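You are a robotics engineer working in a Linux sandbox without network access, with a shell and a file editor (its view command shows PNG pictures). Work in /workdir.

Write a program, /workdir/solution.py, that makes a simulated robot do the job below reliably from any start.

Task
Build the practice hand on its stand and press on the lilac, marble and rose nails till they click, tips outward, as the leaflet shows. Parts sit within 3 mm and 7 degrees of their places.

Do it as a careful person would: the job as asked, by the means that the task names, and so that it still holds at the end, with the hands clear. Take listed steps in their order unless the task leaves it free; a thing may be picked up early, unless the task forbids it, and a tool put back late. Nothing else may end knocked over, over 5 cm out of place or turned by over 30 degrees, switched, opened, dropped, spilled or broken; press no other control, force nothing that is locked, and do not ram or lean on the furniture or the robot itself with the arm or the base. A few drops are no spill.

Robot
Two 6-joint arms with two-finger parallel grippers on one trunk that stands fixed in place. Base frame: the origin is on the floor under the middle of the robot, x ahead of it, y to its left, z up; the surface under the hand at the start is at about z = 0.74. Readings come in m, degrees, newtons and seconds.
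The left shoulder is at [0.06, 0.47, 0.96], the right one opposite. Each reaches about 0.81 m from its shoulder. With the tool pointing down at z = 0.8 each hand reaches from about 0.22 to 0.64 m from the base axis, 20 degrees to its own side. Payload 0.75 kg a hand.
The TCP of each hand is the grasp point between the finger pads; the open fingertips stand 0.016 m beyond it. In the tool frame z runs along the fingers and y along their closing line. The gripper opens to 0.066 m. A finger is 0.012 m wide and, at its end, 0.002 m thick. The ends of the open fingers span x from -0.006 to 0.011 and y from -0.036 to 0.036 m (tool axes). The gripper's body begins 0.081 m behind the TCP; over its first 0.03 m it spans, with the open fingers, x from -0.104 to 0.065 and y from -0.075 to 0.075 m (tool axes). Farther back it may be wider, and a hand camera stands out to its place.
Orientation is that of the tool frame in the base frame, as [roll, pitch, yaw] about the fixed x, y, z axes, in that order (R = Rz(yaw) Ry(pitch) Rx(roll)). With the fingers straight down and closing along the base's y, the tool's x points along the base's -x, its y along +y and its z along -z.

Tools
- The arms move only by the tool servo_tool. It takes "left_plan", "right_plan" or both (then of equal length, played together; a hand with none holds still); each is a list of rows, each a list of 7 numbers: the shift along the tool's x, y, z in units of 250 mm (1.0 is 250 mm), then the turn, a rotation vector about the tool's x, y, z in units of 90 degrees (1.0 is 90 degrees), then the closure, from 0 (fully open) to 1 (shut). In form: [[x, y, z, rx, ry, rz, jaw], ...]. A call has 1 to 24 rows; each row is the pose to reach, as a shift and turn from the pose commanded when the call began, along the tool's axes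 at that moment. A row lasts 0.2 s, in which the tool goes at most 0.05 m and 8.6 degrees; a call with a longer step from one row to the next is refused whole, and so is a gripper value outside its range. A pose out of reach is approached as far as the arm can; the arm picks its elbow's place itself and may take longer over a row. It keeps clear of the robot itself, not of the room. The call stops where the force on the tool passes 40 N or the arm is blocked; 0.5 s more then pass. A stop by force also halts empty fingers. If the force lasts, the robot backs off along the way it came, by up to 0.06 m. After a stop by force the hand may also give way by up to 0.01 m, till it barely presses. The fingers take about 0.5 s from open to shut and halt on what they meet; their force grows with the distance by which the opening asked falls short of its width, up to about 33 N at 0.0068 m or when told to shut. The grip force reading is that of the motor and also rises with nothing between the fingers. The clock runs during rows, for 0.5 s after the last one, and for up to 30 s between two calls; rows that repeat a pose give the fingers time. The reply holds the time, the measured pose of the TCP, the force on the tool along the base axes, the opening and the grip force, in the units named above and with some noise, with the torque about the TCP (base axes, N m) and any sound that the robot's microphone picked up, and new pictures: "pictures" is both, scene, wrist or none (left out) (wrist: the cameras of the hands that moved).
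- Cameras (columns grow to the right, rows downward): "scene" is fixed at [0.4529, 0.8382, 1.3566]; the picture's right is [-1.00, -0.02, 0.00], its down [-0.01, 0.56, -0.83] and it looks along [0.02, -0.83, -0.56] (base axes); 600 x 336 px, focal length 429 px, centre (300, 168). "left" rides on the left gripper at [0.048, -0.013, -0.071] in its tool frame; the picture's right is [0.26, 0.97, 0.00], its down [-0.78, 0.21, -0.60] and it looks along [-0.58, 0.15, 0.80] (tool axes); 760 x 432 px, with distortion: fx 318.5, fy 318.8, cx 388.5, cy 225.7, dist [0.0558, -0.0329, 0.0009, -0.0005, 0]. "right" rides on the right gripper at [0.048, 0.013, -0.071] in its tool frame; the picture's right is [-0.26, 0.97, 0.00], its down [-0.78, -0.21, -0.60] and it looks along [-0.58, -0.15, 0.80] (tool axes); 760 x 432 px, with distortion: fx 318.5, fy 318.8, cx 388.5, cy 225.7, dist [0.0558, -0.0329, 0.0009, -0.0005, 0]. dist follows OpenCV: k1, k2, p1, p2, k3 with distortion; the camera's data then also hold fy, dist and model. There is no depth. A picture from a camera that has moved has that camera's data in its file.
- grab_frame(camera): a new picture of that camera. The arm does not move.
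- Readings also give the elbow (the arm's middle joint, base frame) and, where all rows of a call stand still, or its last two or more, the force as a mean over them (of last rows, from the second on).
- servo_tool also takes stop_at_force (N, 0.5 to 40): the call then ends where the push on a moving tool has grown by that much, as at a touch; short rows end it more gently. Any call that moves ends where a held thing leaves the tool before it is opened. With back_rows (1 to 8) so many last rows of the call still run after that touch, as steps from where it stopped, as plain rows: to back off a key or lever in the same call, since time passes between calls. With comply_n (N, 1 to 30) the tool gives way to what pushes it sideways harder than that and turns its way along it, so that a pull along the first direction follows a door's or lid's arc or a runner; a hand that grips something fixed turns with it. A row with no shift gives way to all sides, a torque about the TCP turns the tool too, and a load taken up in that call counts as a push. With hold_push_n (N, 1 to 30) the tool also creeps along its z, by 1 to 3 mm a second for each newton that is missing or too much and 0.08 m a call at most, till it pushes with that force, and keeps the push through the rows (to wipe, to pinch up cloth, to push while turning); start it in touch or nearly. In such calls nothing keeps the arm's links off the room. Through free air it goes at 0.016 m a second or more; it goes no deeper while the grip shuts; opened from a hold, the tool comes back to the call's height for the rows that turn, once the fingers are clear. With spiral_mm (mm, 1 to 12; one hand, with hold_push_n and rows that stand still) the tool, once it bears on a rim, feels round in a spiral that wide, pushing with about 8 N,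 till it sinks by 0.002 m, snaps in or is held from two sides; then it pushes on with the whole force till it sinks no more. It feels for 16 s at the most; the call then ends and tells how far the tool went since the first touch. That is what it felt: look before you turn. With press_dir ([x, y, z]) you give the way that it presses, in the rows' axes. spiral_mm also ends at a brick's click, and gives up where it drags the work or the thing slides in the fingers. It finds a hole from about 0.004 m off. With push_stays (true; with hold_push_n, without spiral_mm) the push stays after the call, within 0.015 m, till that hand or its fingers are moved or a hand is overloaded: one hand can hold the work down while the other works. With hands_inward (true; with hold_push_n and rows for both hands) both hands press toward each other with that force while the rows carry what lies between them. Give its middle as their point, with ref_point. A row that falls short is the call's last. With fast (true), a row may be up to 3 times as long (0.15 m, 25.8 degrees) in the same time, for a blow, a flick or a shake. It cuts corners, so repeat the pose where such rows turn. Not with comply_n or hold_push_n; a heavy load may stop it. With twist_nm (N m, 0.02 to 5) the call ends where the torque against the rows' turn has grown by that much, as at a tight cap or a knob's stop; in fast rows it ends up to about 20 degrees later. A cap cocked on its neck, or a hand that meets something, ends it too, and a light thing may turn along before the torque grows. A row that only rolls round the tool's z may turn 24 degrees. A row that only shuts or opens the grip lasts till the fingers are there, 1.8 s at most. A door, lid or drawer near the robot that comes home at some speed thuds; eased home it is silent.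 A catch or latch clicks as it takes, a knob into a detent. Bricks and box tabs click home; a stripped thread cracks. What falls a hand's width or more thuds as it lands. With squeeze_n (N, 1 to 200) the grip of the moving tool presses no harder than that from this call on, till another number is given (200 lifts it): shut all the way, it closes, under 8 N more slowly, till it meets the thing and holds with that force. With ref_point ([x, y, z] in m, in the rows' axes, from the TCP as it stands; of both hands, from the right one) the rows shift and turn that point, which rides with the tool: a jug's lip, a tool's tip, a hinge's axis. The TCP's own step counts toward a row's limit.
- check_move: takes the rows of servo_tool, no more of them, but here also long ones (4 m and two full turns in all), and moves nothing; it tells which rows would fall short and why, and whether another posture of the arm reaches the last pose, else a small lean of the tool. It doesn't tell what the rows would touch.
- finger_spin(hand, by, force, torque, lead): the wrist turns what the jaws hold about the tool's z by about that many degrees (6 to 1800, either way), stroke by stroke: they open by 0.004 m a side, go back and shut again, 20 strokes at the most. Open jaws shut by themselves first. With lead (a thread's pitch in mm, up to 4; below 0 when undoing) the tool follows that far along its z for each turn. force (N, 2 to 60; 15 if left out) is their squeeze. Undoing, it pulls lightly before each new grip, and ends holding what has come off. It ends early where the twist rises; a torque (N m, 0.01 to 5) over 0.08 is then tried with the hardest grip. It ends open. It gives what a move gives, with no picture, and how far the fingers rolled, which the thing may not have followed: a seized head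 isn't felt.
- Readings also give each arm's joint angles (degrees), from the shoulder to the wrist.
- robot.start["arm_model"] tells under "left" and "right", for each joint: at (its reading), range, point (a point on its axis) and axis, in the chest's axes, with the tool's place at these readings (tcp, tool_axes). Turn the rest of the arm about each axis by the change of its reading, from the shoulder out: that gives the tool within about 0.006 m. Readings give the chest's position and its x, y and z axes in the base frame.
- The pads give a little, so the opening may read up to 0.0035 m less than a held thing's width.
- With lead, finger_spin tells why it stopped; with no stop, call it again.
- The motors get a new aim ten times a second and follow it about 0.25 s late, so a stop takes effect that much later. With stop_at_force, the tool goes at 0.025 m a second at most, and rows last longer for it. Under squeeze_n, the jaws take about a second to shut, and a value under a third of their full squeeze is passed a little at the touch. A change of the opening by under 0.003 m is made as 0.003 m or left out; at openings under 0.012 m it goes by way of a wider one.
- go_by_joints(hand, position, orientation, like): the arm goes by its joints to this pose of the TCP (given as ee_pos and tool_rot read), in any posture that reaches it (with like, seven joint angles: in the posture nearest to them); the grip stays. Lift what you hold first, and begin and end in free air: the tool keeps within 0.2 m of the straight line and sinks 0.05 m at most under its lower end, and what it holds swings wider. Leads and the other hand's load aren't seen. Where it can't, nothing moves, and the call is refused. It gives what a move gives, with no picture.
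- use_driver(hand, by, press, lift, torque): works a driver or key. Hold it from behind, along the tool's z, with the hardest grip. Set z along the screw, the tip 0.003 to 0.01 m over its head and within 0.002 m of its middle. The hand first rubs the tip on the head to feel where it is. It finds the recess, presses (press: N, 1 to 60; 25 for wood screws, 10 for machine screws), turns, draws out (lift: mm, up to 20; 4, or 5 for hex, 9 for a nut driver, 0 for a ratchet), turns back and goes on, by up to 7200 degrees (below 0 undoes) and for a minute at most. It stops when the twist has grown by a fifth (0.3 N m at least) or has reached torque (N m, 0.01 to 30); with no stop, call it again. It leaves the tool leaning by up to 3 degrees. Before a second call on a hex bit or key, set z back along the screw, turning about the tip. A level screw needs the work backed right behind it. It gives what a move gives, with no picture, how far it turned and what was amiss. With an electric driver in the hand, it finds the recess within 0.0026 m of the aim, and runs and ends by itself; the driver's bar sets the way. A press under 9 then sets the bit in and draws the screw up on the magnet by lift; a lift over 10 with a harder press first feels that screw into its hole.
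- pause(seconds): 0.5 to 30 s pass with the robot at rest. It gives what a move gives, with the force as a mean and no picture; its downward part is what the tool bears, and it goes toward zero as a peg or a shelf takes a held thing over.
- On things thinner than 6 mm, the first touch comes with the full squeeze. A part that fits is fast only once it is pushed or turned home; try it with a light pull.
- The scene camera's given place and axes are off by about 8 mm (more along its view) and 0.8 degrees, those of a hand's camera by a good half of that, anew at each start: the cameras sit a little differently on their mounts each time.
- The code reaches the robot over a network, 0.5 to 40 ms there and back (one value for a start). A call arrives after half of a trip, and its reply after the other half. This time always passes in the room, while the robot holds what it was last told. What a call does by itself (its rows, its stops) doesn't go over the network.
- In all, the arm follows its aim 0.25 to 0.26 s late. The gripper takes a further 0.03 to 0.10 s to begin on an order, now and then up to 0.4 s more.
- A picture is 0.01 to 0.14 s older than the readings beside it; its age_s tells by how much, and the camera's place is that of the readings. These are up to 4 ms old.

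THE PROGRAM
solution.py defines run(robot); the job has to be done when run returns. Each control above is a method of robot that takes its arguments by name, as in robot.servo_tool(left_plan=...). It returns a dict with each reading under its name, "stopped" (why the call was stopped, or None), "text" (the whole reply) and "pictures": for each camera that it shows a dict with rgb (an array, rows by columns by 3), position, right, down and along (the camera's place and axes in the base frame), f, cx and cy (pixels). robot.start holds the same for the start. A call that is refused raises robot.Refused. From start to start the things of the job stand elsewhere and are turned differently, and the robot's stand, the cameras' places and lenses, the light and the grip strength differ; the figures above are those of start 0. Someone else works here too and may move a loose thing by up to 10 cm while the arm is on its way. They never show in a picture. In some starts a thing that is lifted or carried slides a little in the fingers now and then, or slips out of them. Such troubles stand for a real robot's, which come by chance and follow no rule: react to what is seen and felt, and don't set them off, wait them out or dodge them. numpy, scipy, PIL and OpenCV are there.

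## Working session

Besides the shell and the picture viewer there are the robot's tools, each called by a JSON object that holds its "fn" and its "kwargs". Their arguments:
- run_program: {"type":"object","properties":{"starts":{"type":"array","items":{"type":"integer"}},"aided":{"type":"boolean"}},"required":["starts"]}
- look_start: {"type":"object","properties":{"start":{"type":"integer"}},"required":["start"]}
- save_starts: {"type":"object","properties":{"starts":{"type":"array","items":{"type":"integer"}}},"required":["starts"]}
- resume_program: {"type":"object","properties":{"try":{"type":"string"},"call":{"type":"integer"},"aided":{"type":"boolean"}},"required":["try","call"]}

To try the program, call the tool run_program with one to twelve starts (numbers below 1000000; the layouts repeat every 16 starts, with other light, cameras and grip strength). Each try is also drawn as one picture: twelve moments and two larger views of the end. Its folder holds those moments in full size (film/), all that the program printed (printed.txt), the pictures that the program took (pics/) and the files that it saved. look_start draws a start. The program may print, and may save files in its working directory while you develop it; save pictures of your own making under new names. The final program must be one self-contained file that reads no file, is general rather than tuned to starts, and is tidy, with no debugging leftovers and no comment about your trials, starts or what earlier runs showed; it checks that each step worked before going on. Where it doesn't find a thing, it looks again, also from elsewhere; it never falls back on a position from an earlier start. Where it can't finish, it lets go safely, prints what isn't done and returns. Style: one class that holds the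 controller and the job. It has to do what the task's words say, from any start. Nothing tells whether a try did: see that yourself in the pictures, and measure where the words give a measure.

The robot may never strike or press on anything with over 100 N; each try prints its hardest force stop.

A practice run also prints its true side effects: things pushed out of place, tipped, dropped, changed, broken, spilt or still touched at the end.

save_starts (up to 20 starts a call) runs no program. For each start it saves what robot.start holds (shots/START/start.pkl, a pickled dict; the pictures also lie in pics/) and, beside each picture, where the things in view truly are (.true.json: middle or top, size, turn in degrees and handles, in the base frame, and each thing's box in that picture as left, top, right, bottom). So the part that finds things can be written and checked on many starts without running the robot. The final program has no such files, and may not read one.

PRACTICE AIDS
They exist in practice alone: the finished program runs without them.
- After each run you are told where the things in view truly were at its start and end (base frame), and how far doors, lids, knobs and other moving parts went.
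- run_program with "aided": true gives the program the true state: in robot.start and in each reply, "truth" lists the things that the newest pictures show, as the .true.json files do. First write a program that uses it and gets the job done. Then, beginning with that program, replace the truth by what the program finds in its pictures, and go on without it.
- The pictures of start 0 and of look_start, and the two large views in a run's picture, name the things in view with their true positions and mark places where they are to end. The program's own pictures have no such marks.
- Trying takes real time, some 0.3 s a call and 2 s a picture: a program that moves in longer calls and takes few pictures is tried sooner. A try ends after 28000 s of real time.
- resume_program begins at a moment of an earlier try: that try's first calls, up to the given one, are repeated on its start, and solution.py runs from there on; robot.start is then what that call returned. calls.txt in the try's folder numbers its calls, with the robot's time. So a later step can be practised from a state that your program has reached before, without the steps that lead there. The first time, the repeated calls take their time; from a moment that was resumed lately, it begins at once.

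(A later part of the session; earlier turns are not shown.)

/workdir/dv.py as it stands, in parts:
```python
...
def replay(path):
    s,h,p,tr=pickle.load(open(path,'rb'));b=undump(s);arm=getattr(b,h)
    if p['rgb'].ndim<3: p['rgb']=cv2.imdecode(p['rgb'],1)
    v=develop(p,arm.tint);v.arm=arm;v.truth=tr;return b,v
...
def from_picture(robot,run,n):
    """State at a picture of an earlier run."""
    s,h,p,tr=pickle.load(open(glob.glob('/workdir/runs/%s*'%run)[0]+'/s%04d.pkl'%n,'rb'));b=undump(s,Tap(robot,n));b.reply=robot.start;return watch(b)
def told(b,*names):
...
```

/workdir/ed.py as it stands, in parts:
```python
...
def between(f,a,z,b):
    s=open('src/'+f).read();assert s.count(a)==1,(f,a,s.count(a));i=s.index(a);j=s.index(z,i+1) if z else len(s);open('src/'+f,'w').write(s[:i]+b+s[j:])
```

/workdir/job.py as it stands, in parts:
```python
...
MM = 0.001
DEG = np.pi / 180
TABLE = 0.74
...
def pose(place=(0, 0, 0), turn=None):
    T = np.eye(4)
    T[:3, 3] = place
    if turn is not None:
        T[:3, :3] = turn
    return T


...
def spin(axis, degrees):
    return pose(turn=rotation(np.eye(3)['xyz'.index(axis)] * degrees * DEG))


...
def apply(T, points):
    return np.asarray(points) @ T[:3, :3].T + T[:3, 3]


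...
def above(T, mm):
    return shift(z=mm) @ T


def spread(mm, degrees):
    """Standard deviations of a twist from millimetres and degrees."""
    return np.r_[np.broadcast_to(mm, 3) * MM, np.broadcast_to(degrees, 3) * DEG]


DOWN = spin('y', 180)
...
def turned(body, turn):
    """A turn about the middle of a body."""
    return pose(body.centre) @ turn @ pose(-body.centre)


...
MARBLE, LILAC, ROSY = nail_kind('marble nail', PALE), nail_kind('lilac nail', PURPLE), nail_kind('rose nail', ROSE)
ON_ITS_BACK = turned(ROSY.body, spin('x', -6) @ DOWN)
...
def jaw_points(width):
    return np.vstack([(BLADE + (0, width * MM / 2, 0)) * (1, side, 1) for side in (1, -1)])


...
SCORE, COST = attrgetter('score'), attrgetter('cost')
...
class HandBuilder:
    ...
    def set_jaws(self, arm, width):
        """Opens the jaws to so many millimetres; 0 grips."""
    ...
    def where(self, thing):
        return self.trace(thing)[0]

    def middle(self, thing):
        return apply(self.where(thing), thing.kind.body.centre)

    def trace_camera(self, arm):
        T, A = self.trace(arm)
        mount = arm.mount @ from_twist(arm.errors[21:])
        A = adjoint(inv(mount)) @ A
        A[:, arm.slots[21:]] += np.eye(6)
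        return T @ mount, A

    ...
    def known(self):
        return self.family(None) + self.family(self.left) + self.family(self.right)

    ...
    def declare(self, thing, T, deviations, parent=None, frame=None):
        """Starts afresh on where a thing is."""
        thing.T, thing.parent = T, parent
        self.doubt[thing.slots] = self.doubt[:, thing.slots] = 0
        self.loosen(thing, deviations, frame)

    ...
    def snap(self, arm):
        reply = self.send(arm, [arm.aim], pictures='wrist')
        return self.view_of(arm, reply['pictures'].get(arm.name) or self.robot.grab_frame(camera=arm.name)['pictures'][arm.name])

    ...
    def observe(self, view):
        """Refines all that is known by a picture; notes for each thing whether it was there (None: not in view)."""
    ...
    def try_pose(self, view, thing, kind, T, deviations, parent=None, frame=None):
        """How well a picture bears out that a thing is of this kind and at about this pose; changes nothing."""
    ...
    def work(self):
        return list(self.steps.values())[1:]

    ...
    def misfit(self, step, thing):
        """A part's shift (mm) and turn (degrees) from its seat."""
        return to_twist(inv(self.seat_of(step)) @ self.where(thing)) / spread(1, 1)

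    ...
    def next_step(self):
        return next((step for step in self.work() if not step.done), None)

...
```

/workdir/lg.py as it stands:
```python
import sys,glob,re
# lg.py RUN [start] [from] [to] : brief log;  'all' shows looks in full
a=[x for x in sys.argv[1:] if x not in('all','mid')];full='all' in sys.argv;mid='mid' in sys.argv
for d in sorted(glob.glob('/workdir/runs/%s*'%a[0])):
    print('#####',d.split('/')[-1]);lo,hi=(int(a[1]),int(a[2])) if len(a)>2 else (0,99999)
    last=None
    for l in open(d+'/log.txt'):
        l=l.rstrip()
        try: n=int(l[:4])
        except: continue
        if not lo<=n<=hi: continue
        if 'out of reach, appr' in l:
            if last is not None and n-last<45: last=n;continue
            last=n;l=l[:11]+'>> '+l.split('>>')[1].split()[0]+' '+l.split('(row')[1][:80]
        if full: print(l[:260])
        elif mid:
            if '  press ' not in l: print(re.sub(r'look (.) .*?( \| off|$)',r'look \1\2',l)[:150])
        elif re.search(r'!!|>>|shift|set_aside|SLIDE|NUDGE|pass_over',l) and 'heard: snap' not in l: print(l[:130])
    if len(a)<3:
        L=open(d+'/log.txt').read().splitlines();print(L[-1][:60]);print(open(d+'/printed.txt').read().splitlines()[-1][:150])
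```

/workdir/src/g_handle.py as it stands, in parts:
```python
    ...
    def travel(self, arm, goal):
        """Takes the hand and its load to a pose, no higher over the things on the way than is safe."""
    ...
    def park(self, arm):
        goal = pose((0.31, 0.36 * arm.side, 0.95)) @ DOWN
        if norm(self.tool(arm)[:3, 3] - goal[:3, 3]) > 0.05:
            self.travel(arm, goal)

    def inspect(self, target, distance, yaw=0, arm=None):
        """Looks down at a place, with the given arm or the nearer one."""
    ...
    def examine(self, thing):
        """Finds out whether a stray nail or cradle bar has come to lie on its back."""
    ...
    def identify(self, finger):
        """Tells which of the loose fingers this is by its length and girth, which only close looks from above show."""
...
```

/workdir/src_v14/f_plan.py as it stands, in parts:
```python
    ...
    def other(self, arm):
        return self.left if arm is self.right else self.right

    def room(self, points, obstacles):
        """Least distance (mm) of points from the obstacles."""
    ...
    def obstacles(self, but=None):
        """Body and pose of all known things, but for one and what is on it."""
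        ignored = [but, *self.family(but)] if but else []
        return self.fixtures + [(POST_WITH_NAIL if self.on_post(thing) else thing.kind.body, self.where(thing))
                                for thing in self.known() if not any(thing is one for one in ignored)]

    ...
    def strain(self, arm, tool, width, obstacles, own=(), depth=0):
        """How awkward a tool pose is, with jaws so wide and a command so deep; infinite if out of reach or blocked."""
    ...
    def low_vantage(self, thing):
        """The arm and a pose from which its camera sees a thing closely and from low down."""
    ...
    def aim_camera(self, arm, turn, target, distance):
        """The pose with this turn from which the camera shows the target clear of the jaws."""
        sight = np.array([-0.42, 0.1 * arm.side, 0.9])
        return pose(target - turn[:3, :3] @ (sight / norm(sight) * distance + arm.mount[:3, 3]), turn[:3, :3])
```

```bash
cd /workdir && python3 - <<'E'
from ed import *
between('g_handle.py','    def examine(self','    def identify(self','''    def examine(self, thing):
        """Finds out whether a stray nail or cradle bar has come to lie on its back."""
        is_nail = thing.kind.group == 'nail'
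        shows_underside = shows_nail_underside if is_nail else shows_cradle_underside
        upside_down = False
        for yaw in (0, 70, -50):
            view = self.inspect(self.middle(thing), 0.17 if is_nail else 0.2, yaw)
            if thing.T is None:
                return
            if view and thing.seen:
                upside_down |= shows_underside(view, inv(self.trace_camera(view.arm)[0]) @ self.where(thing))
        if upside_down != (thing.T[2, 2] < 0):
            self.declare(thing, thing.T @ (ON_ITS_BACK if is_nail else turned(thing.kind.body, DOWN)), thing.kind.doubt / 2)
        if is_nail and thing.T[2, 3] < TABLE + 0.03:
            self.examine_from_aside(thing, 0.15 if upside_down else -0.04)
        if thing.T is not None:
            thing.last = None

    def examine_from_aside(self, nail, odds):
        """Seen from low down, a nail's outline tells how high it lies and adds to the odds that it lies on its back."""
        play = spread((2, 2, 1.5), (1, 1, 4))
        for spot in self.low_vantages(nail):
            self.park(self.other(spot.arm))
            self.set_jaws(spot.arm, 66)
            self.travel(spot.arm, spot.tool)
            view, T = self.snap(spot.arm), nail.T
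            flat = pose([*T[:2, 3], TABLE]) @ spin('z', np.arctan2(-T[0, 1], T[1, 1]) / DEG)
            upright, inverted = (max((self.try_pose(view, nail, nail.kind, above(side, height), play) for height in range(-2, 23, 4)),
                                     key=lambda trial: trial.score * (self.room(trial.middle[None], self.obstacles(nail)) > 0.5))
                                 for side in (flat, flat @ ON_ITS_BACK))
            if max(upright.score, inverted.score) > 0.5:
                odds += np.clip(inverted.score - upright.score, -0.15, 0.15)
                self.declare(nail, (inverted if odds > 0 else upright).T, play)
                self.observe(view)
                if abs(odds) > 0.08 or nail.T is None:
                    return

''')
between('f_plan.py','    def low_vantage(self','    def aim_camera','''    def low_vantages(self, thing):
        """Up to three arms and poses, each on another side, from which a camera sees a thing closely and from low down."""
        options, chosen = [], []
        for arm, yaw, lean in product(self.arms, range(0, 360, 30), (42, 30, 18)):
            T = self.aim_camera(arm, spin('z', yaw) @ spin('y', -lean) @ DOWN, self.middle(thing), 0.12)
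            T = above(T, max(0, TABLE + 0.025 - apply(T, jaw_points(66))[:, 2].min()) / MM)
            options.append(Bag(cost=self.strain(arm, T, 66, self.obstacles()) + (42 - lean) / 3, arm=arm, tool=T, yaw=yaw))
        for option in sorted(options, key=COST):
            if option.cost < (15 if chosen else np.inf) and all(np.cos((option.yaw - other.yaw) * DEG) < 0.6 for other in chosen):
                chosen.append(option)
        return chosen[:3]

''')
E
./build.sh; python3 lg.py 092_start188 851 1310 mid | grep -v "look [lr]" | grep -v "review\|recover\|let_go" | cut -c1-120; python3 an4.py 092_start188 lilac 860 1300 | cut -c1-100 | grep -v " 78[01]\.\| 760\." | awk '{k=$4$5$6$7$8$9; if(k!=p)print; p=k}' | head -50
```

```text
##### 092_start188
 851 1948s   !! in press_on the right hand finds nothing to press on
 862 1967s == little nail failures 1
 862 1968s grasp lilac nail right cost 8 lean 7 at [454.  -83.4 779.3]
 864 1975s   !! in grasp the lilac nail is not where it was
 866 1981s == little nail failures 2
 894 2041s   !! in fetch the lilac nail could not be gripped as it lay
 898 2049s == little nail failures 3
 908 2077s grasp lilac nail right cost 10 lean 1 at [ 460.2 -133.8  750.3] relay
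 930 2106s   width 13.7 [ 0.1  3.2  3.4 -0.5  0.1  0. ]
 930 2106s put_down [ 476.  -156.   744.3]
 958 2158s grasp lilac nail right cost 28 lean 44 at [ 468.6 -157.8  752. ] relay
 982 2188s   width 13.0 [ 0.   0.5  0.3 -0.3  0.1 -0. ]
 982 2188s put_down [ 470.  -244.   752.5]
 983 2194s    >> stopped in row 20 (right hand): the held thing left the tool; the commanded pose is now the measured on
 983 2194s   !! in put_down the lilac nail slipped out
 987 2202s == little nail failures 4
 996 2227s grasp lilac nail right cost 22 lean 2 at [ 487.7 -167.4  749.4] relay
1014 2259s   width 13.2 [ 1.2 -0.2  2.8  0.2 -0.1  0. ]
1014 2260s put_down [ 470. -156.  745.]
1037 2304s grasp lilac nail right cost 22 lean 2 at [ 472.9 -157.1  749.6] relay
1053 2324s   width 13.4 [ 0.7  1.7  2.2 -0.4 -0.1  0.3]
1053 2325s put_down [ 470. -156.  745.]
1077 2367s grasp lilac nail right cost 33 lean 44 at [ 466.4 -158.1  752.1] relay
1099 2396s   width 13.4 [-0.1  1.4  0.  -0.6 -0.   0. ]
1099 2396s put_down [ 470.  -244.   752.5]
1109 2415s    >> stopped in row 3 (right hand): the held thing left the tool; the commanded pose is now the measured one
1126 2444s grasp lilac nail right cost 10 lean 7 at [ 473.6 -204.3  750.3] relay
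1146 2472s   width 13.7 [-0.  -2.4  1.4  0.5  0.  -0. ]
1146 2472s put_down [ 470.  -198.6  745. ]
1161 2498s   !! in fetch the lilac nail does not come to lie as it should
1163 2502s == little nail failures 5
1173 2528s grasp lilac nail right cost 35 lean 45 at [ 472.1 -207.1  750.5] relay
1190 2551s   !! in grasp the jaws did not close on the lilac nail as they should
1195 2559s == little nail failures 6
1204 2578s grasp lilac nail right cost 28 lean 1 at [ 476.9 -163.   744.7] relay
1227 2608s   width 13.4 [-1.3 -1.7 -0.7 -0.3  0.   0.1]
1227 2608s put_down [ 470. -156.  745.]
1250 2645s grasp lilac nail right cost 10 lean 8 at [ 471.9 -157.9  745.2]
1277 2674s   width 13.4 [ 0.1  2.1 -2.1  0.2  0.   0. ]
1277 2674s present
1287 2693s   aligned  | off [ 0.3 -1.8  6.8 -0.4  0.1 -0.1]
1294 2700s press_on
1297 2710s hold_palm
862 lilac nail [459. -98. 752. -61. 174.]
898 lilac nail [ 464. -134.  748.  -94.  174.]
949 lilac nail [ 473. -158.  748.   89.  174.]
987 lilac nail [ 489. -168.  748.   44.  174.]
1028 lilac nail [ 474. -157.  748.   60.  174.]
1068 lilac nail [ 471. -158.  748.  115.  174.]
1116 lilac nail [ 477. -204.  748.  -33.  174.]
1161 lilac nail [ 475. -206.  748. -178.  174.]
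1195 lilac nail [ 478. -163.  748.  172.    0.]
1241 lilac nail [ 474. -158.  748.  178.    0.]
1279 lilac nail [ 476. -156.  767.  178.    2.]
1282 lilac nail [453. -82. 801.  70.   5.]
1284 lilac nail [454. -84. 788.  71.   5.]
1294 lilac nail [455. -83. 782.  70.   0.]
```

```bash
cd /workdir && cat > t9.py <<'E'
from dv import *
b,v=replay('runs/092_start204/s0634.pkl');b.observe(v);t=min((t for t in b.known() if t.kind is MARBLE),key=lambda t:b.middle(t)[2])
for s in b.low_vantages(t): print(s.arm.name,s.yaw,round(s.cost,1))
b,v=replay('runs/093_start150/s0586.pkl');b.observe(v);t=min((t for t in b.known() if t.kind is LILAC),key=lambda t:b.middle(t)[2])
for s in b.low_vantages(t): print(s.arm.name,s.yaw,round(s.cost,1))
E
python3 t9.py; grep -n "find_height\|low_vantage(" src/*.py; rm -rf runs/091* runs/08*
```

```text
right 60 4.0
right 0 4.1
left 300 6.5
right 120 0.0
left 270 1.7
right 330 5.4
```

{"fn": "run_program", "kwargs": {"starts": [173,174,175,176,177,178,179,180,181,182,183,184], "aided": true}}

```text
start 173: the program ran to its end; ended at 1687 s after 845 calls; force stops 0; side effects: none; picture: runs/094_start173/film.png
truly, at the start (base frame, m): hand stand middle [0.488, 0.0, 0.759], turned -94.0 degrees; purple cradle bar middle [0.349, 0.245, 0.756], turned -165.0 degrees; practice palm middle [0.516, 0.219, 0.758], turned 4.0 degrees; long practice finger middle [0.482, -0.14, 0.754], turned -90.0 degrees; practice thumb middle [0.496, -0.18, 0.755], turned -90.0 degrees; medium practice finger middle [0.444, -0.234, 0.754], turned -118.0 degrees; short practice finger middle [0.581, -0.29, 0.748], turned 37.0 degrees; medium practice finger middle [0.467, -0.316, 0.754], turned -96.0 degrees; marble nail middle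 [0.372, -0.14, 0.76], turned -90.0 degrees; lilac nail middle [0.372, -0.18, 0.76], turned -90.0 degrees; rose nail middle [0.372, -0.22, 0.76], turned -90.0 degrees; marble nail middle [0.372, -0.26, 0.76], turned -90.0 degrees; lilac nail middle [0.372, -0.3, 0.76], turned -90.0 degrees; finger board middle [0.445, -0.22, 0.749], turned -90.0 degrees; palm board middle [0.465, 0.251, 0.743], turned -88.0 degrees
truly, at the end (base frame, m): hand stand middle [0.462, 0.045, 0.759], turned -96.0 degrees; purple cradle bar middle [0.398, 0.062, 0.76], turned -97.0 degrees; practice palm middle [0.49, 0.046, 0.776], turned -96.0 degrees; long practice finger middle [0.392, 0.048, 0.775], turned -90.0 degrees; practice thumb middle [0.453, -0.007, 0.775], turned -45.0 degrees; medium practice finger middle [0.401, 0.02, 0.775], turned -76.0 degrees; short practice finger middle [0.417, 0.098, 0.775], turned -117.0 degrees; medium practice finger middle [0.4, 0.077, 0.775], turned -104.0 degrees; marble nail middle [0.345, 0.048, 0.78], turned -89.0 degrees; lilac nail middle [0.361, 0.01, 0.78], turned -75.0 degrees; rose nail middle [0.43, -0.03, 0.78], turned -44.0 degrees; marble nail middle [0.359, 0.087, 0.78], turned -103.0 degrees; lilac nail middle [0.387, 0.113, 0.781], turned -120.0 degrees; palm board middle [0.465, 0.251, 0.743], turned -88.0 degrees; finger board middle [0.445, -0.22, 0.749], turned -90.0 degrees
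The hand is built and all five nails have clicked.

start 174: the program ran to its end; ended at 1515 s after 774 calls; force stops 0; side effects: none; picture: runs/094_start174/film.png
truly, at the start (base frame, m): hand stand middle [0.509, 0.003, 0.759], turned -85.0 degrees; purple cradle bar middle [0.326, 0.15, 0.755], turned 72.0 degrees; practice palm middle [0.484, 0.202, 0.758], turned -149.0 degrees; long practice finger middle [0.482, -0.14, 0.754], turned -90.0 degrees; practice thumb middle [0.447, -0.2, 0.755], turned -126.0 degrees; medium practice finger middle [0.58, -0.19, 0.748], turned 178.0 degrees; short practice finger middle [0.495, -0.26, 0.754], turned -90.0 degrees; medium practice finger middle [0.487, -0.3, 0.754], turned -90.0 degrees; marble nail middle [0.372, -0.14, 0.76], turned -90.0 degrees; lilac nail middle [0.372, -0.18, 0.76], turned -90.0 degrees; rose nail middle [0.372, -0.22, 0.76], turned -90.0 degrees; marble nail middle [0.372, -0.26, 0.76], turned -90.0 degrees; lilac nail middle [0.372, -0.3, 0.76], turned -90.0 degrees; palm board middle [0.438, 0.224, 0.743], turned -105.0 degrees; finger board middle [0.445, -0.22, 0.749], turned -90.0 degrees
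truly, at the end (base frame, m): hand stand middle [0.469, 0.027, 0.759], turned -82.0 degrees; purple cradle bar middle [0.402, 0.027, 0.76], turned -82.0 degrees; practice palm middle [0.495, 0.035, 0.776], turned -82.0 degrees; long practice finger middle [0.399, 0.013, 0.775], turned -75.0 degrees; practice thumb middle [0.472, -0.026, 0.775], turned -30.0 degrees; medium practice finger middle [0.4, 0.041, 0.775], turned -88.0 degrees; short practice finger middle [0.411, 0.068, 0.775], turned -102.0 degrees; medium practice finger middle [0.415, -0.013, 0.775], turned -60.0 degrees; marble nail middle [0.353, 0.001, 0.78], turned -77.0 degrees; lilac nail middle [0.379, -0.034, 0.78], turned -61.0 degrees; rose nail middle [0.456, -0.054, 0.78], turned -29.0 degrees; marble nail middle [0.358, 0.04, 0.78], turned -91.0 degrees; lilac nail middle [0.378, 0.075, 0.781], turned -103.0 degrees; palm board middle [0.435, 0.23, 0.743], turned -104.0 degrees; finger board middle [0.445, -0.22, 0.749], turned -90.0 degrees
The hand is built and all five nails have clicked.

start 175: the program ran to its end; ended at 1707 s after 853 calls; force stops 0; side effects: none; picture: runs/094_start175/film.png
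truly, at the start (base frame, m): hand stand middle [0.479, 0.081, 0.759], turned -93.0 degrees; purple cradle bar middle [0.37, 0.303, 0.756], turned -90.0 degrees; practice palm middle [0.482, 0.302, 0.758], turned -90.0 degrees; long practice finger middle [0.482, -0.09, 0.754], turned -90.0 degrees; practice thumb middle [0.496, -0.13, 0.755], turned -90.0 degrees; medium practice finger middle [0.487, -0.17, 0.754], turned -90.0 degrees; short practice finger middle [0.588, -0.223, 0.748], turned -57.0 degrees; medium practice finger middle [0.487, -0.25, 0.754], turned -90.0 degrees; marble nail middle [0.372, -0.09, 0.76], turned -90.0 degrees; lilac nail middle [0.372, -0.13, 0.76], turned -90.0 degrees; rose nail middle [0.372, -0.17, 0.76], turned -90.0 degrees; marble nail middle [0.372, -0.21, 0.76], turned -90.0 degrees; lilac nail middle [0.372, -0.25, 0.76], turned -90.0 degrees; finger board middle [0.445, -0.17, 0.749], turned -90.0 degrees; palm board middle [0.448, 0.303, 0.743], turned -90.0 degrees; leaflet middle [0.752, 0.121, 0.873], turned -82.0 degrees
truly, at the end (base frame, m): hand stand middle [0.48, 0.081, 0.759], turned -93.0 degrees; purple cradle bar middle [0.414, 0.095, 0.76], turned -93.0 degrees; practice palm middle [0.507, 0.084, 0.776], turned -93.0 degrees; long practice finger middle [0.409, 0.081, 0.775], turned -87.0 degrees; practice thumb middle [0.475, 0.03, 0.775], turned -41.0 degrees; medium practice finger middle [0.418, 0.053, 0.775], turned -73.0 degrees; short practice finger middle [0.432, 0.133, 0.775], turned -114.0 degrees; medium practice finger middle [0.415, 0.11, 0.775], turned -102.0 degrees; marble nail middle [0.362, 0.078, 0.78], turned -87.0 degrees; lilac nail middle [0.378, 0.041, 0.78], turned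 -72.0 degrees; rose nail middle [0.453, 0.005, 0.78], turned -40.0 degrees; marble nail middle [0.374, 0.118, 0.78], turned -100.0 degrees; lilac nail middle [0.401, 0.146, 0.781], turned -113.0 degrees; palm board middle [0.448, 0.303, 0.743], turned -90.0 degrees; finger board middle [0.445, -0.17, 0.749], turned -90.0 degrees
The hand is built and all five nails have clicked.

start 176: the program ran to its end; ended at 1540 s after 757 calls; force stops 0; side effects: none; picture: runs/094_start176/film.png
truly, at the start (base frame, m): hand stand middle [0.452, 0.057, 0.759], turned -85.0 degrees; purple cradle bar middle [0.325, 0.247, 0.756], turned 74.0 degrees; practice palm middle [0.491, 0.302, 0.758], turned -57.0 degrees; long practice finger middle [0.432, -0.09, 0.754], turned -90.0 degrees; practice thumb middle [0.446, -0.13, 0.755], turned -90.0 degrees; medium practice finger middle [0.437, -0.17, 0.754], turned -90.0 degrees; short practice finger middle [0.445, -0.21, 0.754], turned -90.0 degrees; medium practice finger middle [0.402, -0.284, 0.748], turned 91.0 degrees; marble nail middle [0.322, -0.09, 0.76], turned -90.0 degrees; lilac nail middle [0.322, -0.13, 0.76], turned -90.0 degrees; rose nail middle [0.322, -0.17, 0.76], turned -90.0 degrees; marble nail middle [0.322, -0.21, 0.76], turned -90.0 degrees; lilac nail middle [0.322, -0.25, 0.76], turned -90.0 degrees; finger board middle [0.395, -0.17, 0.749], turned -90.0 degrees; palm board middle [0.416, 0.277, 0.743], turned -89.0 degrees
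truly, at the end (base frame, m): hand stand middle [0.453, 0.057, 0.759], turned -85.0 degrees; purple cradle bar middle [0.386, 0.06, 0.76], turned -84.0 degrees; practice palm middle [0.48, 0.063, 0.776], turned -85.0 degrees; long practice finger middle [0.383, 0.046, 0.775], turned -78.0 degrees; practice thumb middle [0.455, 0.004, 0.775], turned -33.0 degrees; medium practice finger middle [0.398, 0.02, 0.775], turned -64.0 degrees; short practice finger middle [0.398, 0.1, 0.775], turned -105.0 degrees; medium practice finger middle [0.385, 0.074, 0.775], turned -91.0 degrees; marble nail middle [0.337, 0.036, 0.78], turned -80.0 degrees; lilac nail middle [0.36, 0.002, 0.78], turned -65.0 degrees; rose nail middle [0.437, -0.024, 0.78], turned -32.0 degrees; marble nail middle [0.343, 0.075, 0.78], turned -90.0 degrees; lilac nail middle [0.365, 0.108, 0.781], turned -105.0 degrees; palm board middle [0.416, 0.277, 0.743], turned -89.0 degrees; finger board middle [0.396, -0.17, 0.749], turned -90.0 degrees
The hand is built and all five nails have clicked.

start 177: the program ran to its end; ended at 1752 s after 858 calls; force stops 0; side effects: none; picture: runs/094_start177/film.png
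truly, at the start (base frame, m): hand stand middle [0.483, 0.049, 0.759], turned -92.0 degrees; purple cradle bar middle [0.336, 0.3, 0.755], turned -45.0 degrees; practice palm middle [0.515, 0.258, 0.758], turned -154.0 degrees; long practice finger middle [0.585, -0.119, 0.748], turned 170.0 degrees; practice thumb middle [0.496, -0.13, 0.755], turned -90.0 degrees; medium practice finger middle [0.487, -0.17, 0.754], turned -90.0 degrees; short practice finger middle [0.495, -0.21, 0.754], turned -90.0 degrees; medium practice finger middle [0.47, -0.302, 0.748], turned 121.0 degrees; marble nail middle [0.372, -0.09, 0.76], turned -90.0 degrees; lilac nail middle [0.372, -0.13, 0.76], turned -90.0 degrees; rose nail middle [0.372, -0.17, 0.76], turned -90.0 degrees; marble nail middle [0.372, -0.21, 0.76], turned -90.0 degrees; lilac nail middle [0.372, -0.25, 0.76], turned -90.0 degrees; finger board middle [0.445, -0.17, 0.749], turned -90.0 degrees; palm board middle [0.46, 0.275, 0.743], turned -90.0 degrees
truly, at the end (base frame, m): hand stand middle [0.483, 0.049, 0.759], turned -92.0 degrees; purple cradle bar middle [0.417, 0.061, 0.76], turned -91.0 degrees; practice palm middle [0.511, 0.052, 0.776], turned -92.0 degrees; long practice finger middle [0.413, 0.046, 0.775], turned -84.0 degrees; practice thumb middle [0.478, -0.004, 0.775], turned -40.0 degrees; medium practice finger middle [0.423, 0.018, 0.775], turned -71.0 degrees; short practice finger middle [0.434, 0.098, 0.775], turned -113.0 degrees; medium practice finger middle [0.418, 0.074, 0.775], turned -98.0 degrees; marble nail middle [0.367, 0.041, 0.78], turned -83.0 degrees; lilac nail middle [0.384, 0.004, 0.78], turned -70.0 degrees; rose nail middle [0.457, -0.029, 0.78],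 turned -40.0 degrees; marble nail middle [0.376, 0.08, 0.78], turned -97.0 degrees; lilac nail middle [0.403, 0.111, 0.781], turned -111.0 degrees; palm board middle [0.46, 0.275, 0.743], turned -90.0 degrees; finger board middle [0.445, -0.17, 0.749], turned -90.0 degrees
index finger: the medium finger is not where it was
The hand is built and all five nails have clicked.

start 178: the program ran to its end; ended at 2057 s after 979 calls; force stops 0; side effects: none; picture: runs/094_start178/film.png
truly, at the start (base frame, m): hand stand middle [0.55, 0.071, 0.759], turned -92.0 degrees; purple cradle bar middle [0.384, 0.28, 0.753], turned -105.0 degrees; practice palm middle [0.539, 0.276, 0.758], turned 76.0 degrees; long practice finger middle [0.517, -0.045, 0.748], turned 148.0 degrees; practice thumb middle [0.546, -0.13, 0.755], turned -90.0 degrees; medium practice finger middle [0.537, -0.17, 0.754], turned -90.0 degrees; short practice finger middle [0.652, -0.221, 0.748], turned 4.0 degrees; medium practice finger middle [0.524, -0.209, 0.754], turned -77.0 degrees; marble nail middle [0.422, -0.09, 0.76], turned -90.0 degrees; lilac nail middle [0.422, -0.13, 0.76], turned -90.0 degrees; rose nail middle [0.422, -0.17, 0.76], turned -90.0 degrees; marble nail middle [0.422, -0.21, 0.76], turned -90.0 degrees; lilac nail middle [0.422, -0.25, 0.76], turned -90.0 degrees; finger board middle [0.495, -0.17, 0.749], turned -90.0 degrees; palm board middle [0.52, 0.303, 0.743], turned -108.0 degrees
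truly, at the end (base frame, m): hand stand middle [0.508, 0.096, 0.759], turned -92.0 degrees; purple cradle bar middle [0.443, 0.108, 0.76], turned -92.0 degrees; practice palm middle [0.536, 0.099, 0.776], turned -91.0 degrees; long practice finger middle [0.438, 0.094, 0.775], turned -87.0 degrees; practice thumb middle [0.504, 0.044, 0.775], turned -40.0 degrees; medium practice finger middle [0.45, 0.065, 0.775], turned -70.0 degrees; short practice finger middle [0.459, 0.146, 0.775], turned -114.0 degrees; medium practice finger middle [0.442, 0.122, 0.775], turned -100.0 degrees; marble nail middle [0.391, 0.091, 0.78], turned -87.0 degrees; lilac nail middle [0.41, 0.051, 0.78], turned -70.0 degrees; rose nail middle [0.483, 0.019, 0.78], turned -43.0 degrees; marble nail middle [0.401, 0.13, 0.78], turned -100.0 degrees; lilac nail middle [0.428, 0.16, 0.781], turned -114.0 degrees; palm board middle [0.52, 0.303, 0.743], turned -108.0 degrees; finger board middle [0.495, -0.17, 0.749], turned -90.0 degrees
middle finger: the long finger is not where it was
little nail: the little nail does not sit in its place
The hand is built and all five nails have clicked.

start 179: the program ran to its end; ended at 1777 s after 881 calls; force stops 0; side effects: none; picture: runs/094_start179/film.png
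truly, at the start (base frame, m): hand stand middle [0.476, 0.068, 0.759], turned -87.0 degrees; purple cradle bar middle [0.286, 0.204, 0.754], turned 105.0 degrees; practice palm middle [0.493, 0.277, 0.758], turned -16.0 degrees; long practice finger middle [0.432, -0.09, 0.754], turned -90.0 degrees; practice thumb middle [0.446, -0.13, 0.755], turned -90.0 degrees; medium practice finger middle [0.437, -0.17, 0.754], turned -90.0 degrees; short practice finger middle [0.449, -0.211, 0.754], turned 77.0 degrees; medium practice finger middle [0.433, -0.299, 0.749], turned -53.0 degrees; marble nail middle [0.322, -0.09, 0.76], turned -90.0 degrees; lilac nail middle [0.322, -0.13, 0.76], turned -90.0 degrees; rose nail middle [0.322, -0.17, 0.76], turned -90.0 degrees; marble nail middle [0.322, -0.21, 0.76], turned -90.0 degrees; lilac nail middle [0.322, -0.25, 0.76], turned -90.0 degrees; finger board middle [0.395, -0.17, 0.749], turned -90.0 degrees; palm board middle [0.41, 0.275, 0.743], turned -90.0 degrees; leaflet middle [0.708, 0.04, 0.873], turned -91.0 degrees
truly, at the end (base frame, m): hand stand middle [0.481, 0.067, 0.759], turned -88.0 degrees; purple cradle bar middle [0.415, 0.074, 0.76], turned -88.0 degrees; practice palm middle [0.508, 0.073, 0.776], turned -87.0 degrees; long practice finger middle [0.41, 0.058, 0.775], turned -79.0 degrees; practice thumb middle [0.481, 0.015, 0.775], turned -35.0 degrees; medium practice finger middle [0.424, 0.032, 0.775], turned -65.0 degrees; short practice finger middle [0.428, 0.113, 0.775], turned -108.0 degrees; medium practice finger middle [0.414, 0.088, 0.775], turned -93.0 degrees; marble nail middle [0.364, 0.049, 0.78], turned -79.0 degrees; lilac nail middle [0.386, 0.015, 0.78], turned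 -64.0 degrees; rose nail middle [0.463, -0.012, 0.78], turned -34.0 degrees; marble nail middle [0.372, 0.09, 0.78], turned -94.0 degrees; lilac nail middle [0.396, 0.123, 0.781], turned -107.0 degrees; palm board middle [0.41, 0.275, 0.743], turned -90.0 degrees; finger board middle [0.395, -0.17, 0.749], turned -90.0 degrees
ring nail: the ring nail does not come to hang over its finger
The hand is built and all five nails have clicked.

start 180: the program ran to its end; ended at 2073 s after 1031 calls; force stops 0; side effects: none; picture: runs/094_start180/film.png
truly, at the start (base frame, m): hand stand middle [0.533, 0.052, 0.759], turned -87.0 degrees; purple cradle bar middle [0.383, 0.266, 0.754], turned 125.0 degrees; practice palm middle [0.591, 0.284, 0.758], turned 144.0 degrees; long practice finger middle [0.501, -0.07, 0.754], turned -90.0 degrees; practice thumb middle [0.546, -0.13, 0.755], turned -90.0 degrees; medium practice finger middle [0.627, -0.169, 0.749], turned 83.0 degrees; short practice finger middle [0.545, -0.21, 0.754], turned -90.0 degrees; medium practice finger middle [0.54, -0.302, 0.748], turned -118.0 degrees; lilac nail middle [0.422, -0.13, 0.76], turned -90.0 degrees; rose nail middle [0.422, -0.17, 0.76], turned -90.0 degrees; marble nail middle [0.422, -0.21, 0.76], turned -90.0 degrees; lilac nail middle [0.422, -0.25, 0.76], turned -90.0 degrees; finger board middle [0.495, -0.17, 0.749], turned -90.0 degrees
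truly, at the end (base frame, m): hand stand middle [0.505, 0.066, 0.759], turned -87.0 degrees; purple cradle bar middle [0.438, 0.072, 0.76], turned -87.0 degrees; practice palm middle [0.532, 0.072, 0.776], turned -86.0 degrees; long practice finger middle [0.435, 0.056, 0.775], turned -79.0 degrees; practice thumb middle [0.506, 0.014, 0.775], turned -34.0 degrees; medium practice finger middle [0.439, 0.086, 0.775], turned -93.0 degrees; short practice finger middle [0.452, 0.111, 0.775], turned -107.0 degrees; medium practice finger middle [0.449, 0.031, 0.775], turned -66.0 degrees; marble nail middle [0.389, 0.047, 0.78], turned -81.0 degrees; lilac nail middle [0.419, 0.121, 0.781], turned -108.0 degrees; rose nail middle [0.487, -0.013, 0.78], turned -35.0 degrees; marble nail middle [0.397, 0.088, 0.78], turned -91.0 degrees; lilac nail middle [0.411, 0.014, 0.78], turned -65.0 degrees; palm board middle [0.511, 0.281, 0.743], turned -87.0 degrees; finger board middle [0.494, -0.167, 0.749], turned -90.0 degrees
cradle bar: the stand is not where it was
palm: the palm is not where it was
The hand is built and all five nails have clicked.

start 181: the program ran to its end; ended at 1524 s after 754 calls; force stops 0; side effects: none; picture: runs/094_start181/film.png
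truly, at the start (base frame, m): hand stand middle [0.472, 0.053, 0.759], turned -84.0 degrees; purple cradle bar middle [0.317, 0.277, 0.756], turned -96.0 degrees; practice palm middle [0.453, 0.287, 0.758], turned 58.0 degrees; long practice finger middle [0.398, -0.089, 0.754], turned -88.0 degrees; practice thumb middle [0.532, -0.146, 0.749], turned 133.0 degrees; medium practice finger middle [0.437, -0.17, 0.754], turned -90.0 degrees; short practice finger middle [0.445, -0.21, 0.754], turned -90.0 degrees; medium practice finger middle [0.396, -0.266, 0.754], turned -113.0 degrees; marble nail middle [0.322, -0.09, 0.76], turned -90.0 degrees; lilac nail middle [0.322, -0.13, 0.76], turned -90.0 degrees; rose nail middle [0.322, -0.17, 0.76], turned -90.0 degrees; marble nail middle [0.322, -0.21, 0.76], turned -90.0 degrees; lilac nail middle [0.322, -0.25, 0.76], turned -90.0 degrees; finger board middle [0.395, -0.17, 0.749], turned -90.0 degrees; palm board middle [0.394, 0.268, 0.743], turned -96.0 degrees; leaflet middle [0.748, 0.085, 0.873], turned -105.0 degrees
truly, at the end (base frame, m): hand stand middle [0.472, 0.053, 0.759], turned -84.0 degrees; purple cradle bar middle [0.405, 0.057, 0.76], turned -84.0 degrees; practice palm middle [0.499, 0.06, 0.776], turned -85.0 degrees; long practice finger middle [0.402, 0.043, 0.775], turned -78.0 degrees; practice thumb middle [0.473, 0.001, 0.775], turned -35.0 degrees; medium practice finger middle [0.404, 0.071, 0.775], turned -91.0 degrees; short practice finger middle [0.416, 0.097, 0.775], turned -105.0 degrees; medium practice finger middle [0.416, 0.016, 0.775], turned -62.0 degrees; marble nail middle [0.356, 0.033, 0.78], turned -80.0 degrees; lilac nail middle [0.379, -0.004, 0.78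], turned -65.0 degrees; rose nail middle [0.454, -0.026, 0.78], turned -35.0 degrees; marble nail middle [0.363, 0.071, 0.78], turned -89.0 degrees; lilac nail middle [0.383, 0.106, 0.781], turned -104.0 degrees; palm board middle [0.394, 0.268, 0.743], turned -96.0 degrees; finger board middle [0.395, -0.17, 0.749], turned -90.0 degrees
cradle bar: the cradle bar is not where it was
The hand is built and all five nails have clicked.

start 182: the program ran to its end; ended at 1570 s after 801 calls; force stops 0; side effects: none; picture: runs/094_start182/film.png
truly, at the start (base frame, m): hand stand middle [0.487, 0.004, 0.759], turned -88.0 degrees; purple cradle bar middle [0.325, 0.189, 0.755], turned 63.0 degrees; practice palm middle [0.485, 0.228, 0.758], turned 16.0 degrees; long practice finger middle [0.482, -0.14, 0.754], turned -90.0 degrees; practice thumb middle [0.496, -0.18, 0.755], turned -90.0 degrees; medium practice finger middle [0.487, -0.22, 0.754], turned -90.0 degrees; short practice finger middle [0.495, -0.26, 0.754], turned -90.0 degrees; medium practice finger middle [0.457, -0.32, 0.754], turned -88.0 degrees; marble nail middle [0.372, -0.14, 0.76], turned -90.0 degrees; lilac nail middle [0.372, -0.18, 0.76], turned -90.0 degrees; rose nail middle [0.372, -0.22, 0.76], turned -90.0 degrees; marble nail middle [0.372, -0.26, 0.76], turned -90.0 degrees; lilac nail middle [0.372, -0.3, 0.76], turned -90.0 degrees; finger board middle [0.445, -0.22, 0.749], turned -90.0 degrees; palm board middle [0.449, 0.218, 0.743], turned -90.0 degrees
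truly, at the end (base frame, m): hand stand middle [0.461, 0.032, 0.759], turned -88.0 degrees; purple cradle bar middle [0.395, 0.04, 0.76], turned -89.0 degrees; practice palm middle [0.488, 0.037, 0.776], turned -89.0 degrees; long practice finger middle [0.389, 0.025, 0.775], turned -82.0 degrees; practice thumb middle [0.459, -0.02, 0.775], turned -37.0 degrees; medium practice finger middle [0.403, -0.001, 0.775], turned -69.0 degrees; short practice finger middle [0.408, 0.079, 0.775], turned -110.0 degrees; medium practice finger middle [0.395, 0.055, 0.775], turned -97.0 degrees; marble nail middle [0.343, 0.019, 0.78], turned -83.0 degrees; lilac nail middle [0.364, -0.016, 0.78], turned -68.0 degrees; rose nail middle [0.44, -0.046, 0.78], turned -35.0 degrees; marble nail middle [0.353, 0.06, 0.78], turned -95.0 degrees; lilac nail middle [0.376, 0.091, 0.781], turned -108.0 degrees; palm board middle [0.449, 0.218, 0.743], turned -90.0 degrees; finger board middle [0.445, -0.22, 0.749], turned -90.0 degrees
index finger: the medium finger is not where it was
The hand is built and all five nails have clicked.

start 183: the program ran to its end; ended at 1624 s after 802 calls; force stops 0; side effects: none; picture: runs/094_start183/film.png
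truly, at the start (base frame, m): hand stand middle [0.456, 0.076, 0.759], turned -84.0 degrees; purple cradle bar middle [0.347, 0.28, 0.756], turned -87.0 degrees; practice palm middle [0.491, 0.284, 0.758], turned -37.0 degrees; long practice finger middle [0.364, -0.12, 0.754], turned 173.0 degrees; practice thumb middle [0.499, -0.067, 0.754], turned 107.0 degrees; medium practice finger middle [0.437, -0.17, 0.754], turned -90.0 degrees; short practice finger middle [0.445, -0.21, 0.754], turned -90.0 degrees; medium practice finger middle [0.434, -0.31, 0.75], turned -162.0 degrees; marble nail middle [0.322, -0.09, 0.76], turned -90.0 degrees; lilac nail middle [0.322, -0.13, 0.76], turned -90.0 degrees; rose nail middle [0.322, -0.17, 0.76], turned -90.0 degrees; lilac nail middle [0.322, -0.25, 0.76], turned -90.0 degrees; palm board middle [0.425, 0.283, 0.743], turned -87.0 degrees; finger board middle [0.395, -0.17, 0.749], turned -90.0 degrees; leaflet middle [0.748, 0.166, 0.873], turned -80.0 degrees
truly, at the end (base frame, m): hand stand middle [0.456, 0.076, 0.759], turned -85.0 degrees; purple cradle bar middle [0.39, 0.08, 0.76], turned -85.0 degrees; practice palm middle [0.482, 0.083, 0.776], turned -85.0 degrees; long practice finger middle [0.386, 0.065, 0.775], turned -77.0 degrees; practice thumb middle [0.458, 0.024, 0.775], turned -33.0 degrees; medium practice finger middle [0.389, 0.095, 0.775], turned -92.0 degrees; short practice finger middle [0.4, 0.12, 0.775], turned -105.0 degrees; medium practice finger middle [0.4, 0.039, 0.775], turned -63.0 degrees; marble nail middle [0.34, 0.054, 0.78], turned -78.0 degrees; lilac nail middle [0.363, 0.02, 0.78], turned -64.0 degrees; rose nail middle [0.44, -0.003, 0.78], turned -34.0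 degrees; marble nail middle [0.347, 0.097, 0.78], turned -92.0 degrees; lilac nail middle [0.367, 0.129, 0.781], turned -103.0 degrees; palm board middle [0.425, 0.283, 0.743], turned -87.0 degrees; finger board middle [0.395, -0.17, 0.749], turned -90.0 degrees
The hand is built and all five nails have clicked.

start 184: the program ran to its end; ended at 1710 s after 853 calls; force stops 0; side effects: none; picture: runs/094_start184/film.png
truly, at the start (base frame, m): hand stand middle [0.479, 0.049, 0.759], turned -87.0 degrees; purple cradle bar middle [0.317, 0.262, 0.756], turned 88.0 degrees; practice palm middle [0.465, 0.234, 0.758], turned 90.0 degrees; long practice finger middle [0.535, -0.164, 0.748], turned -146.0 degrees; practice thumb middle [0.446, -0.13, 0.755], turned -90.0 degrees; medium practice finger middle [0.437, -0.17, 0.754], turned -90.0 degrees; short practice finger middle [0.445, -0.21, 0.754], turned -90.0 degrees; medium practice finger middle [0.412, -0.292, 0.752], turned 49.0 degrees; marble nail middle [0.322, -0.09, 0.76], turned -90.0 degrees; lilac nail middle [0.322, -0.13, 0.76], turned -90.0 degrees; rose nail middle [0.322, -0.17, 0.76], turned -90.0 degrees; marble nail middle [0.322, -0.21, 0.76], turned -90.0 degrees; lilac nail middle [0.322, -0.25, 0.76], turned -90.0 degrees; finger board middle [0.395, -0.17, 0.749], turned -90.0 degrees; palm board middle [0.427, 0.248, 0.743], turned -89.0 degrees; leaflet middle [0.728, 0.132, 0.873], turned -87.0 degrees
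truly, at the end (base frame, m): hand stand middle [0.48, 0.05, 0.759], turned -87.0 degrees; purple cradle bar middle [0.414, 0.056, 0.76], turned -87.0 degrees; practice palm middle [0.507, 0.056, 0.776], turned -87.0 degrees; long practice finger middle [0.41, 0.042, 0.775], turned -81.0 degrees; practice thumb middle [0.48, -0.002, 0.775], turned -35.0 degrees; medium practice finger middle [0.412, 0.07, 0.775], turned -93.0 degrees; short practice finger middle [0.427, 0.095, 0.775], turned -108.0 degrees; medium practice finger middle [0.424, 0.016, 0.775], turned -66.0 degrees; marble nail middle [0.364, 0.034, 0.78], turned -78.0 degrees; lilac nail middle [0.385, -0.001, 0.78], turned -66.0 degrees; rose nail middle [0.461, -0.029, 0.78], turned -34.0 degrees; marble nail middle [0.37, 0.073, 0.78], turned -94.0 degrees; lilac nail middle [0.395, 0.106, 0.781], turned -107.0 degrees; palm board middle [0.427, 0.248, 0.743], turned -89.0 degrees; finger board middle [0.395, -0.17, 0.749], turned -90.0 degrees
cradle bar: the cradle bar slipped out
The hand is built and all five nails have clicked.
```

```bash
cd /workdir && cat src/b5_steps.py src/c_head.py && cat > an11.py <<'E'
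from dv import *
import collections
R=collections.defaultdict(list)
for pre in sys.argv[1:]:
  for run in sorted(glob.glob('runs/%s*'%pre)):
    P=sorted(glob.glob(run+'/s[01]*.pkl'));b,v=replay(P[-1]);b.observe(v)
    if b.next_step(): continue
    for st in b.work():
        def nominal(s): return b.where(b.stand) if s.on is None else nominal(s.on)@s.seat
        d=apply(inv(nominal(st)),b.middle(st.thing))-st.kind.body.centre;o=b.misfit(st,st.thing)
        R[st.name].append(np.r_[o[:3]+np.cross(o[3:]*DEG,st.kind.body.centre/MM),o[5],d[:2]*1e3])
for k,a in R.items():
    a=np.array(a);print('%-14s mean'%k,a.mean(0),'sd',a.std(0),'max own %.1f yaw %.1f chain %.1f'%(norm(a[:,:3],axis=1).max(),np.abs(a[:,3]).max(),norm(a[:,4:],axis=1).max()),'chain>3: %d/%d'%((norm(a[:,4:],axis=1)>3).sum(),len(a)))
E
python3 an11.py 093 094
```

```text
# ---------------------------------------------------------------- the leaflet's steps (mm)

def finger_seat(angle):
    return shift(0, 22.9, 12) @ spin('z', angle) @ shift(y=-88.3)


def nail_seat(finger):
    return shift(0, 5.1 - finger.length, 2.8)


# how a finger may move in its socket, and how it may when jaws have brushed it
FINGER_PLAY = spread((0.1, 0.5, 0.1), (0.1, 0.3, 1.5))
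FINGER_PULL = spread((0.1, 4, 0.1), (0.1, 0.3, 1.5))
NAIL_SQUEEZE = 8
NAIL_TOP = np.array([0, 2.7, 5.2]) * MM
# how far over its seat a nail lies before it has clicked, and where it is let go
NAIL_PROUD = 1.5
NAIL_RELEASE = np.array([0, -1.2, 5.9])

# name, kind of part, what it goes on, its seat in the frame of that
STEPS = (
    ('cradle bar', CRADLE, 'stand', shift(-10, -68.2, 8.8)),
    ('palm', PALM, 'stand', shift(-10.3, 27.8, 23.0)),
    ('middle finger', LONG, 'palm', finger_seat(7)),
    ('index finger', MEDIUM, 'palm', finger_seat(21)),
    ('ring finger', MEDIUM, 'palm', finger_seat(-7)),
    ('little finger', SHORT, 'palm', finger_seat(-21)),
    ('thumb', THUMB, 'palm', shift(47.3, -18.6, 12) @ spin('z', 52)),
    ('middle nail', MARBLE, 'middle finger', nail_seat(LONG)),
    ('ring nail', MARBLE, 'ring finger', nail_seat(MEDIUM)),
    ('index nail', LILAC, 'index finger', nail_seat(MEDIUM)),
    ('little nail', LILAC, 'little finger', nail_seat(SHORT)),
    ('thumb nail', ROSY, 'thumb', nail_seat(THUMB)),
)

# out: the way that a part comes off; depth: how far it engages; point: where it engages; way: stations before the seat;
# play: how loosely it sits
FITS = {
    'cradle': Bag(out=np.array([0, 0, 1]), depth=8.3, point=(0, 0, 0), way=((0, 0, 28), (0, 0, 13)), play=spread(0.4, 0.5)),
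    'palm': Bag(out=np.array([0, 0, 1]), depth=14.5, point=(0, -7, 0), way=((0, 0, 34), (0, 0, 19)), play=spread(0.4, (0.5, 0.5, 1))),
    'finger': Bag(out=np.array([0, -1, 0]), depth=17.3, point=(0, 17, 0), way=((0, -25, 18), (0, -22, 3)),
                  play=spread((0.4, 2, 0.4), (0.5, 1.5, 1.5))),
    'nail': Bag(out=np.array([0, 0, 1]), depth=1, point=(0, 0, 0), way=((0, -3, 22), (0, -2.5, 10)), play=spread(1, 2)),
}
# ---------------------------------------------------------------- the robot

JOINTS = [0, 1, 3, 4, 5, 6]
REACH = 0.590
STIFFNESS = np.array([3, 3.3, 6.6, 0.4, 1.0, 0.14]) / DEG
JITTER = np.array([0.06, 0.14, 0.2, 0.17, 0.2, 0.15]) * DEG
WOBBLE = spread(0.5, 0.2)
ARM_SPREAD = np.r_[np.array([2, 1.5, 1.5, 3, 3, 3]) * DEG, spread(2, 0.5), 0.03, 0.03, 0.03, WOBBLE, spread(5, 0.5)]
MODEL_SPREAD = spread(0.1, 0.1)
TOUCH = 7
# the front and the top of the robot's own platform, which the hands keep clear of
PLATFORM = np.array([0.185, 0.85])
PRESS_DEPTH = 35
RELAY_COST = 8
# seconds after which no further try is begun
PATIENCE = 6000
SCORE, COST = attrgetter('score'), attrgetter('cost')
# x, y on the arm's own side, distance, heading and pitch of the first looks
SURVEY = ((0.46, 0.03, 0.28, -45, 5), (0.44, 0.21, 0.30, 0, -20), (0.54, 0.21, 0.28, -10, -10),
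          (0.43, 0.29, 0.27, -75, -15), (0.45, 0.15, 0.26, 60, -10))
GROUPS = 'stand', 'palm', 'cradle', 'finger', 'nail'


class Setback(Exception):
    """A step did not work out and has to be begun again."""


class HandBuilder:
    def __init__(self, robot):
        self.robot = robot
        self.left, self.right = self.arms = self.make_arm('left', 1), self.make_arm('right', -1)
        self.things = [Bag(kind=kind, T=None, parent=None, last=None, seen=None, hit=0, trust=0, shown=0) for kind in KINDS]
        self.stand = self.things[0]
        end = 0
        for item, size in [(arm, len(ARM_SPREAD)) for arm in self.arms] + [(thing, 6) for thing in self.things]:
            item.slots = np.arange(end, end + size)
            end += size
        self.doubt = np.diag(np.r_[ARM_SPREAD, ARM_SPREAD, np.zeros(6 * len(KINDS))] ** 2)
        self.steps = {'stand': Bag(name='stand', thing=self.stand, on=None, done=True, failures=0)}
        for name, kind, on, seat in STEPS:
            self.steps[name] = Bag(name=name, kind=kind, on=self.steps[on], seat=seat, fit=FITS[kind.group],
                                   thing=None, done=False, failures=0)
        self.table_edge = self.leaflet = None
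        self.fixtures = []
        self.clicks = 0
        self.used = Counter()
        self.take_readings(robot.start)
cradle bar     mean [ 0.1  0.1 -0.3 -0.2  0.1  0.1] sd [0.5 0.3 0.3 0.4 0.5 0.3] max own 1.1 yaw 1.1 chain 1.1 chain>3: 0/24
palm           mean [-0.  -0.2  0.2  0.2 -0.  -0.2] sd [0.2 0.3 0.2 0.3 0.2 0.3] max own 1.0 yaw 0.8 chain 0.8 chain>3: 0/24
middle finger  mean [-0.4 -1.5 -0.2 -0.7 -0.1 -1.7] sd [0.6 0.5 0.3 0.9 0.6 0.5] max own 2.7 yaw 2.4 chain 2.6 chain>3: 0/24
index finger   mean [-0.1 -1.  -0.4 -0.3  0.1 -1.1] sd [0.7 0.7 0.2 1.1 0.6 0.8] max own 2.7 yaw 2.3 chain 2.6 chain>3: 0/24
ring finger    mean [-0.3 -1.4 -0.2 -0.7 -0.  -1.6] sd [0.6 0.6 0.4 0.9 0.6 0.7] max own 2.8 yaw 2.2 chain 3.1 chain>3: 1/24
little finger  mean [ 0.1 -0.9 -0.1  0.1  0.4 -1.1] sd [0.4 0.8 0.3 0.7 0.6 0.9] max own 2.5 yaw 2.2 chain 2.8 chain>3: 0/24
thumb          mean [-0.1 -1.2 -0.5 -0.8 -0.1 -1.2] sd [0.3 0.5 0.4 0.7 0.6 0.7] max own 2.7 yaw 2.2 chain 2.3 chain>3: 0/24
middle nail    mean [-0.1 -0.3  0.8 -0.5 -0.6 -1.9] sd [0.2 0.2 0.2 1.5 1.1 0.5] max own 1.2 yaw 3.3 chain 3.3 chain>3: 3/24
ring nail      mean [-0.2 -0.3  0.6 -0.3 -0.6 -1.9] sd [0.2 0.3 0.2 1.2 1.2 0.7] max own 1.2 yaw 3.8 chain 3.8 chain>3: 4/24
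index nail     mean [-0.1 -0.5  0.6 -0.8 -0.1 -1.6] sd [0.2 0.2 0.2 1.  1.2 0.8] max own 1.1 yaw 2.6 chain 3.7 chain>3: 3/24
little nail    mean [-0.4 -0.5  0.6  1.9  0.1 -1.7] sd [0.3 0.2 0.2 1.6 0.9 0.9] max own 1.5 yaw 4.4 chain 3.7 chain>3: 2/24
thumb nail     mean [ 0.3 -0.2  0.4  0.8 -0.2 -1.4] sd [0.4 0.4 0.3 1.  0.9 0.7] max own 1.2 yaw 3.2 chain 3.0 chain>3: 0/24
```

```bash
cd /workdir && for s in 178 179 180; do python3 lg.py 094_start$s | cut -c1-130; done
```

```text
##### 094_start178
  29  127s shift [-45.  20.   0.]
  85  266s shift [0. 0. 0.]
 129  397s   !! in grasp the long finger is not where it was
 150  465s pass_over
 746 1809s   !! in install the little nail does not sit in its place
 977 2224s     thumb nail [ 0.3 -0.1 -0.1 -1.8 -1.9 -0.5]
The hand is built and all five nails have clicked.
##### 094_start179
  30  145s shift [0. 0. 0.]
  78  266s shift [0. 0. 0.]
 495 1218s   !! in lay_on the ring nail does not come to hang over its finger
 879 2006s     thumb nail [ 0.2 -0.6  0.6 -0.1  0.4  1.2]
The hand is built and all five nails have clicked.
##### 094_start180
  29  137s shift [-30.  10.   0.]
  69  209s   !! in present the stand is not where it was
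  72  224s shift [0. 0. 0.]
 124  352s shift [0. 0. 0.]
 126  361s   !! in grasp the palm is not where it was
 128  374s shift [0. 0. 0.]
1029 2205s     thumb nail [-0.1 -0.1  0.6  1.   0.1  0.7]
The hand is built and all five nails have clicked.
```

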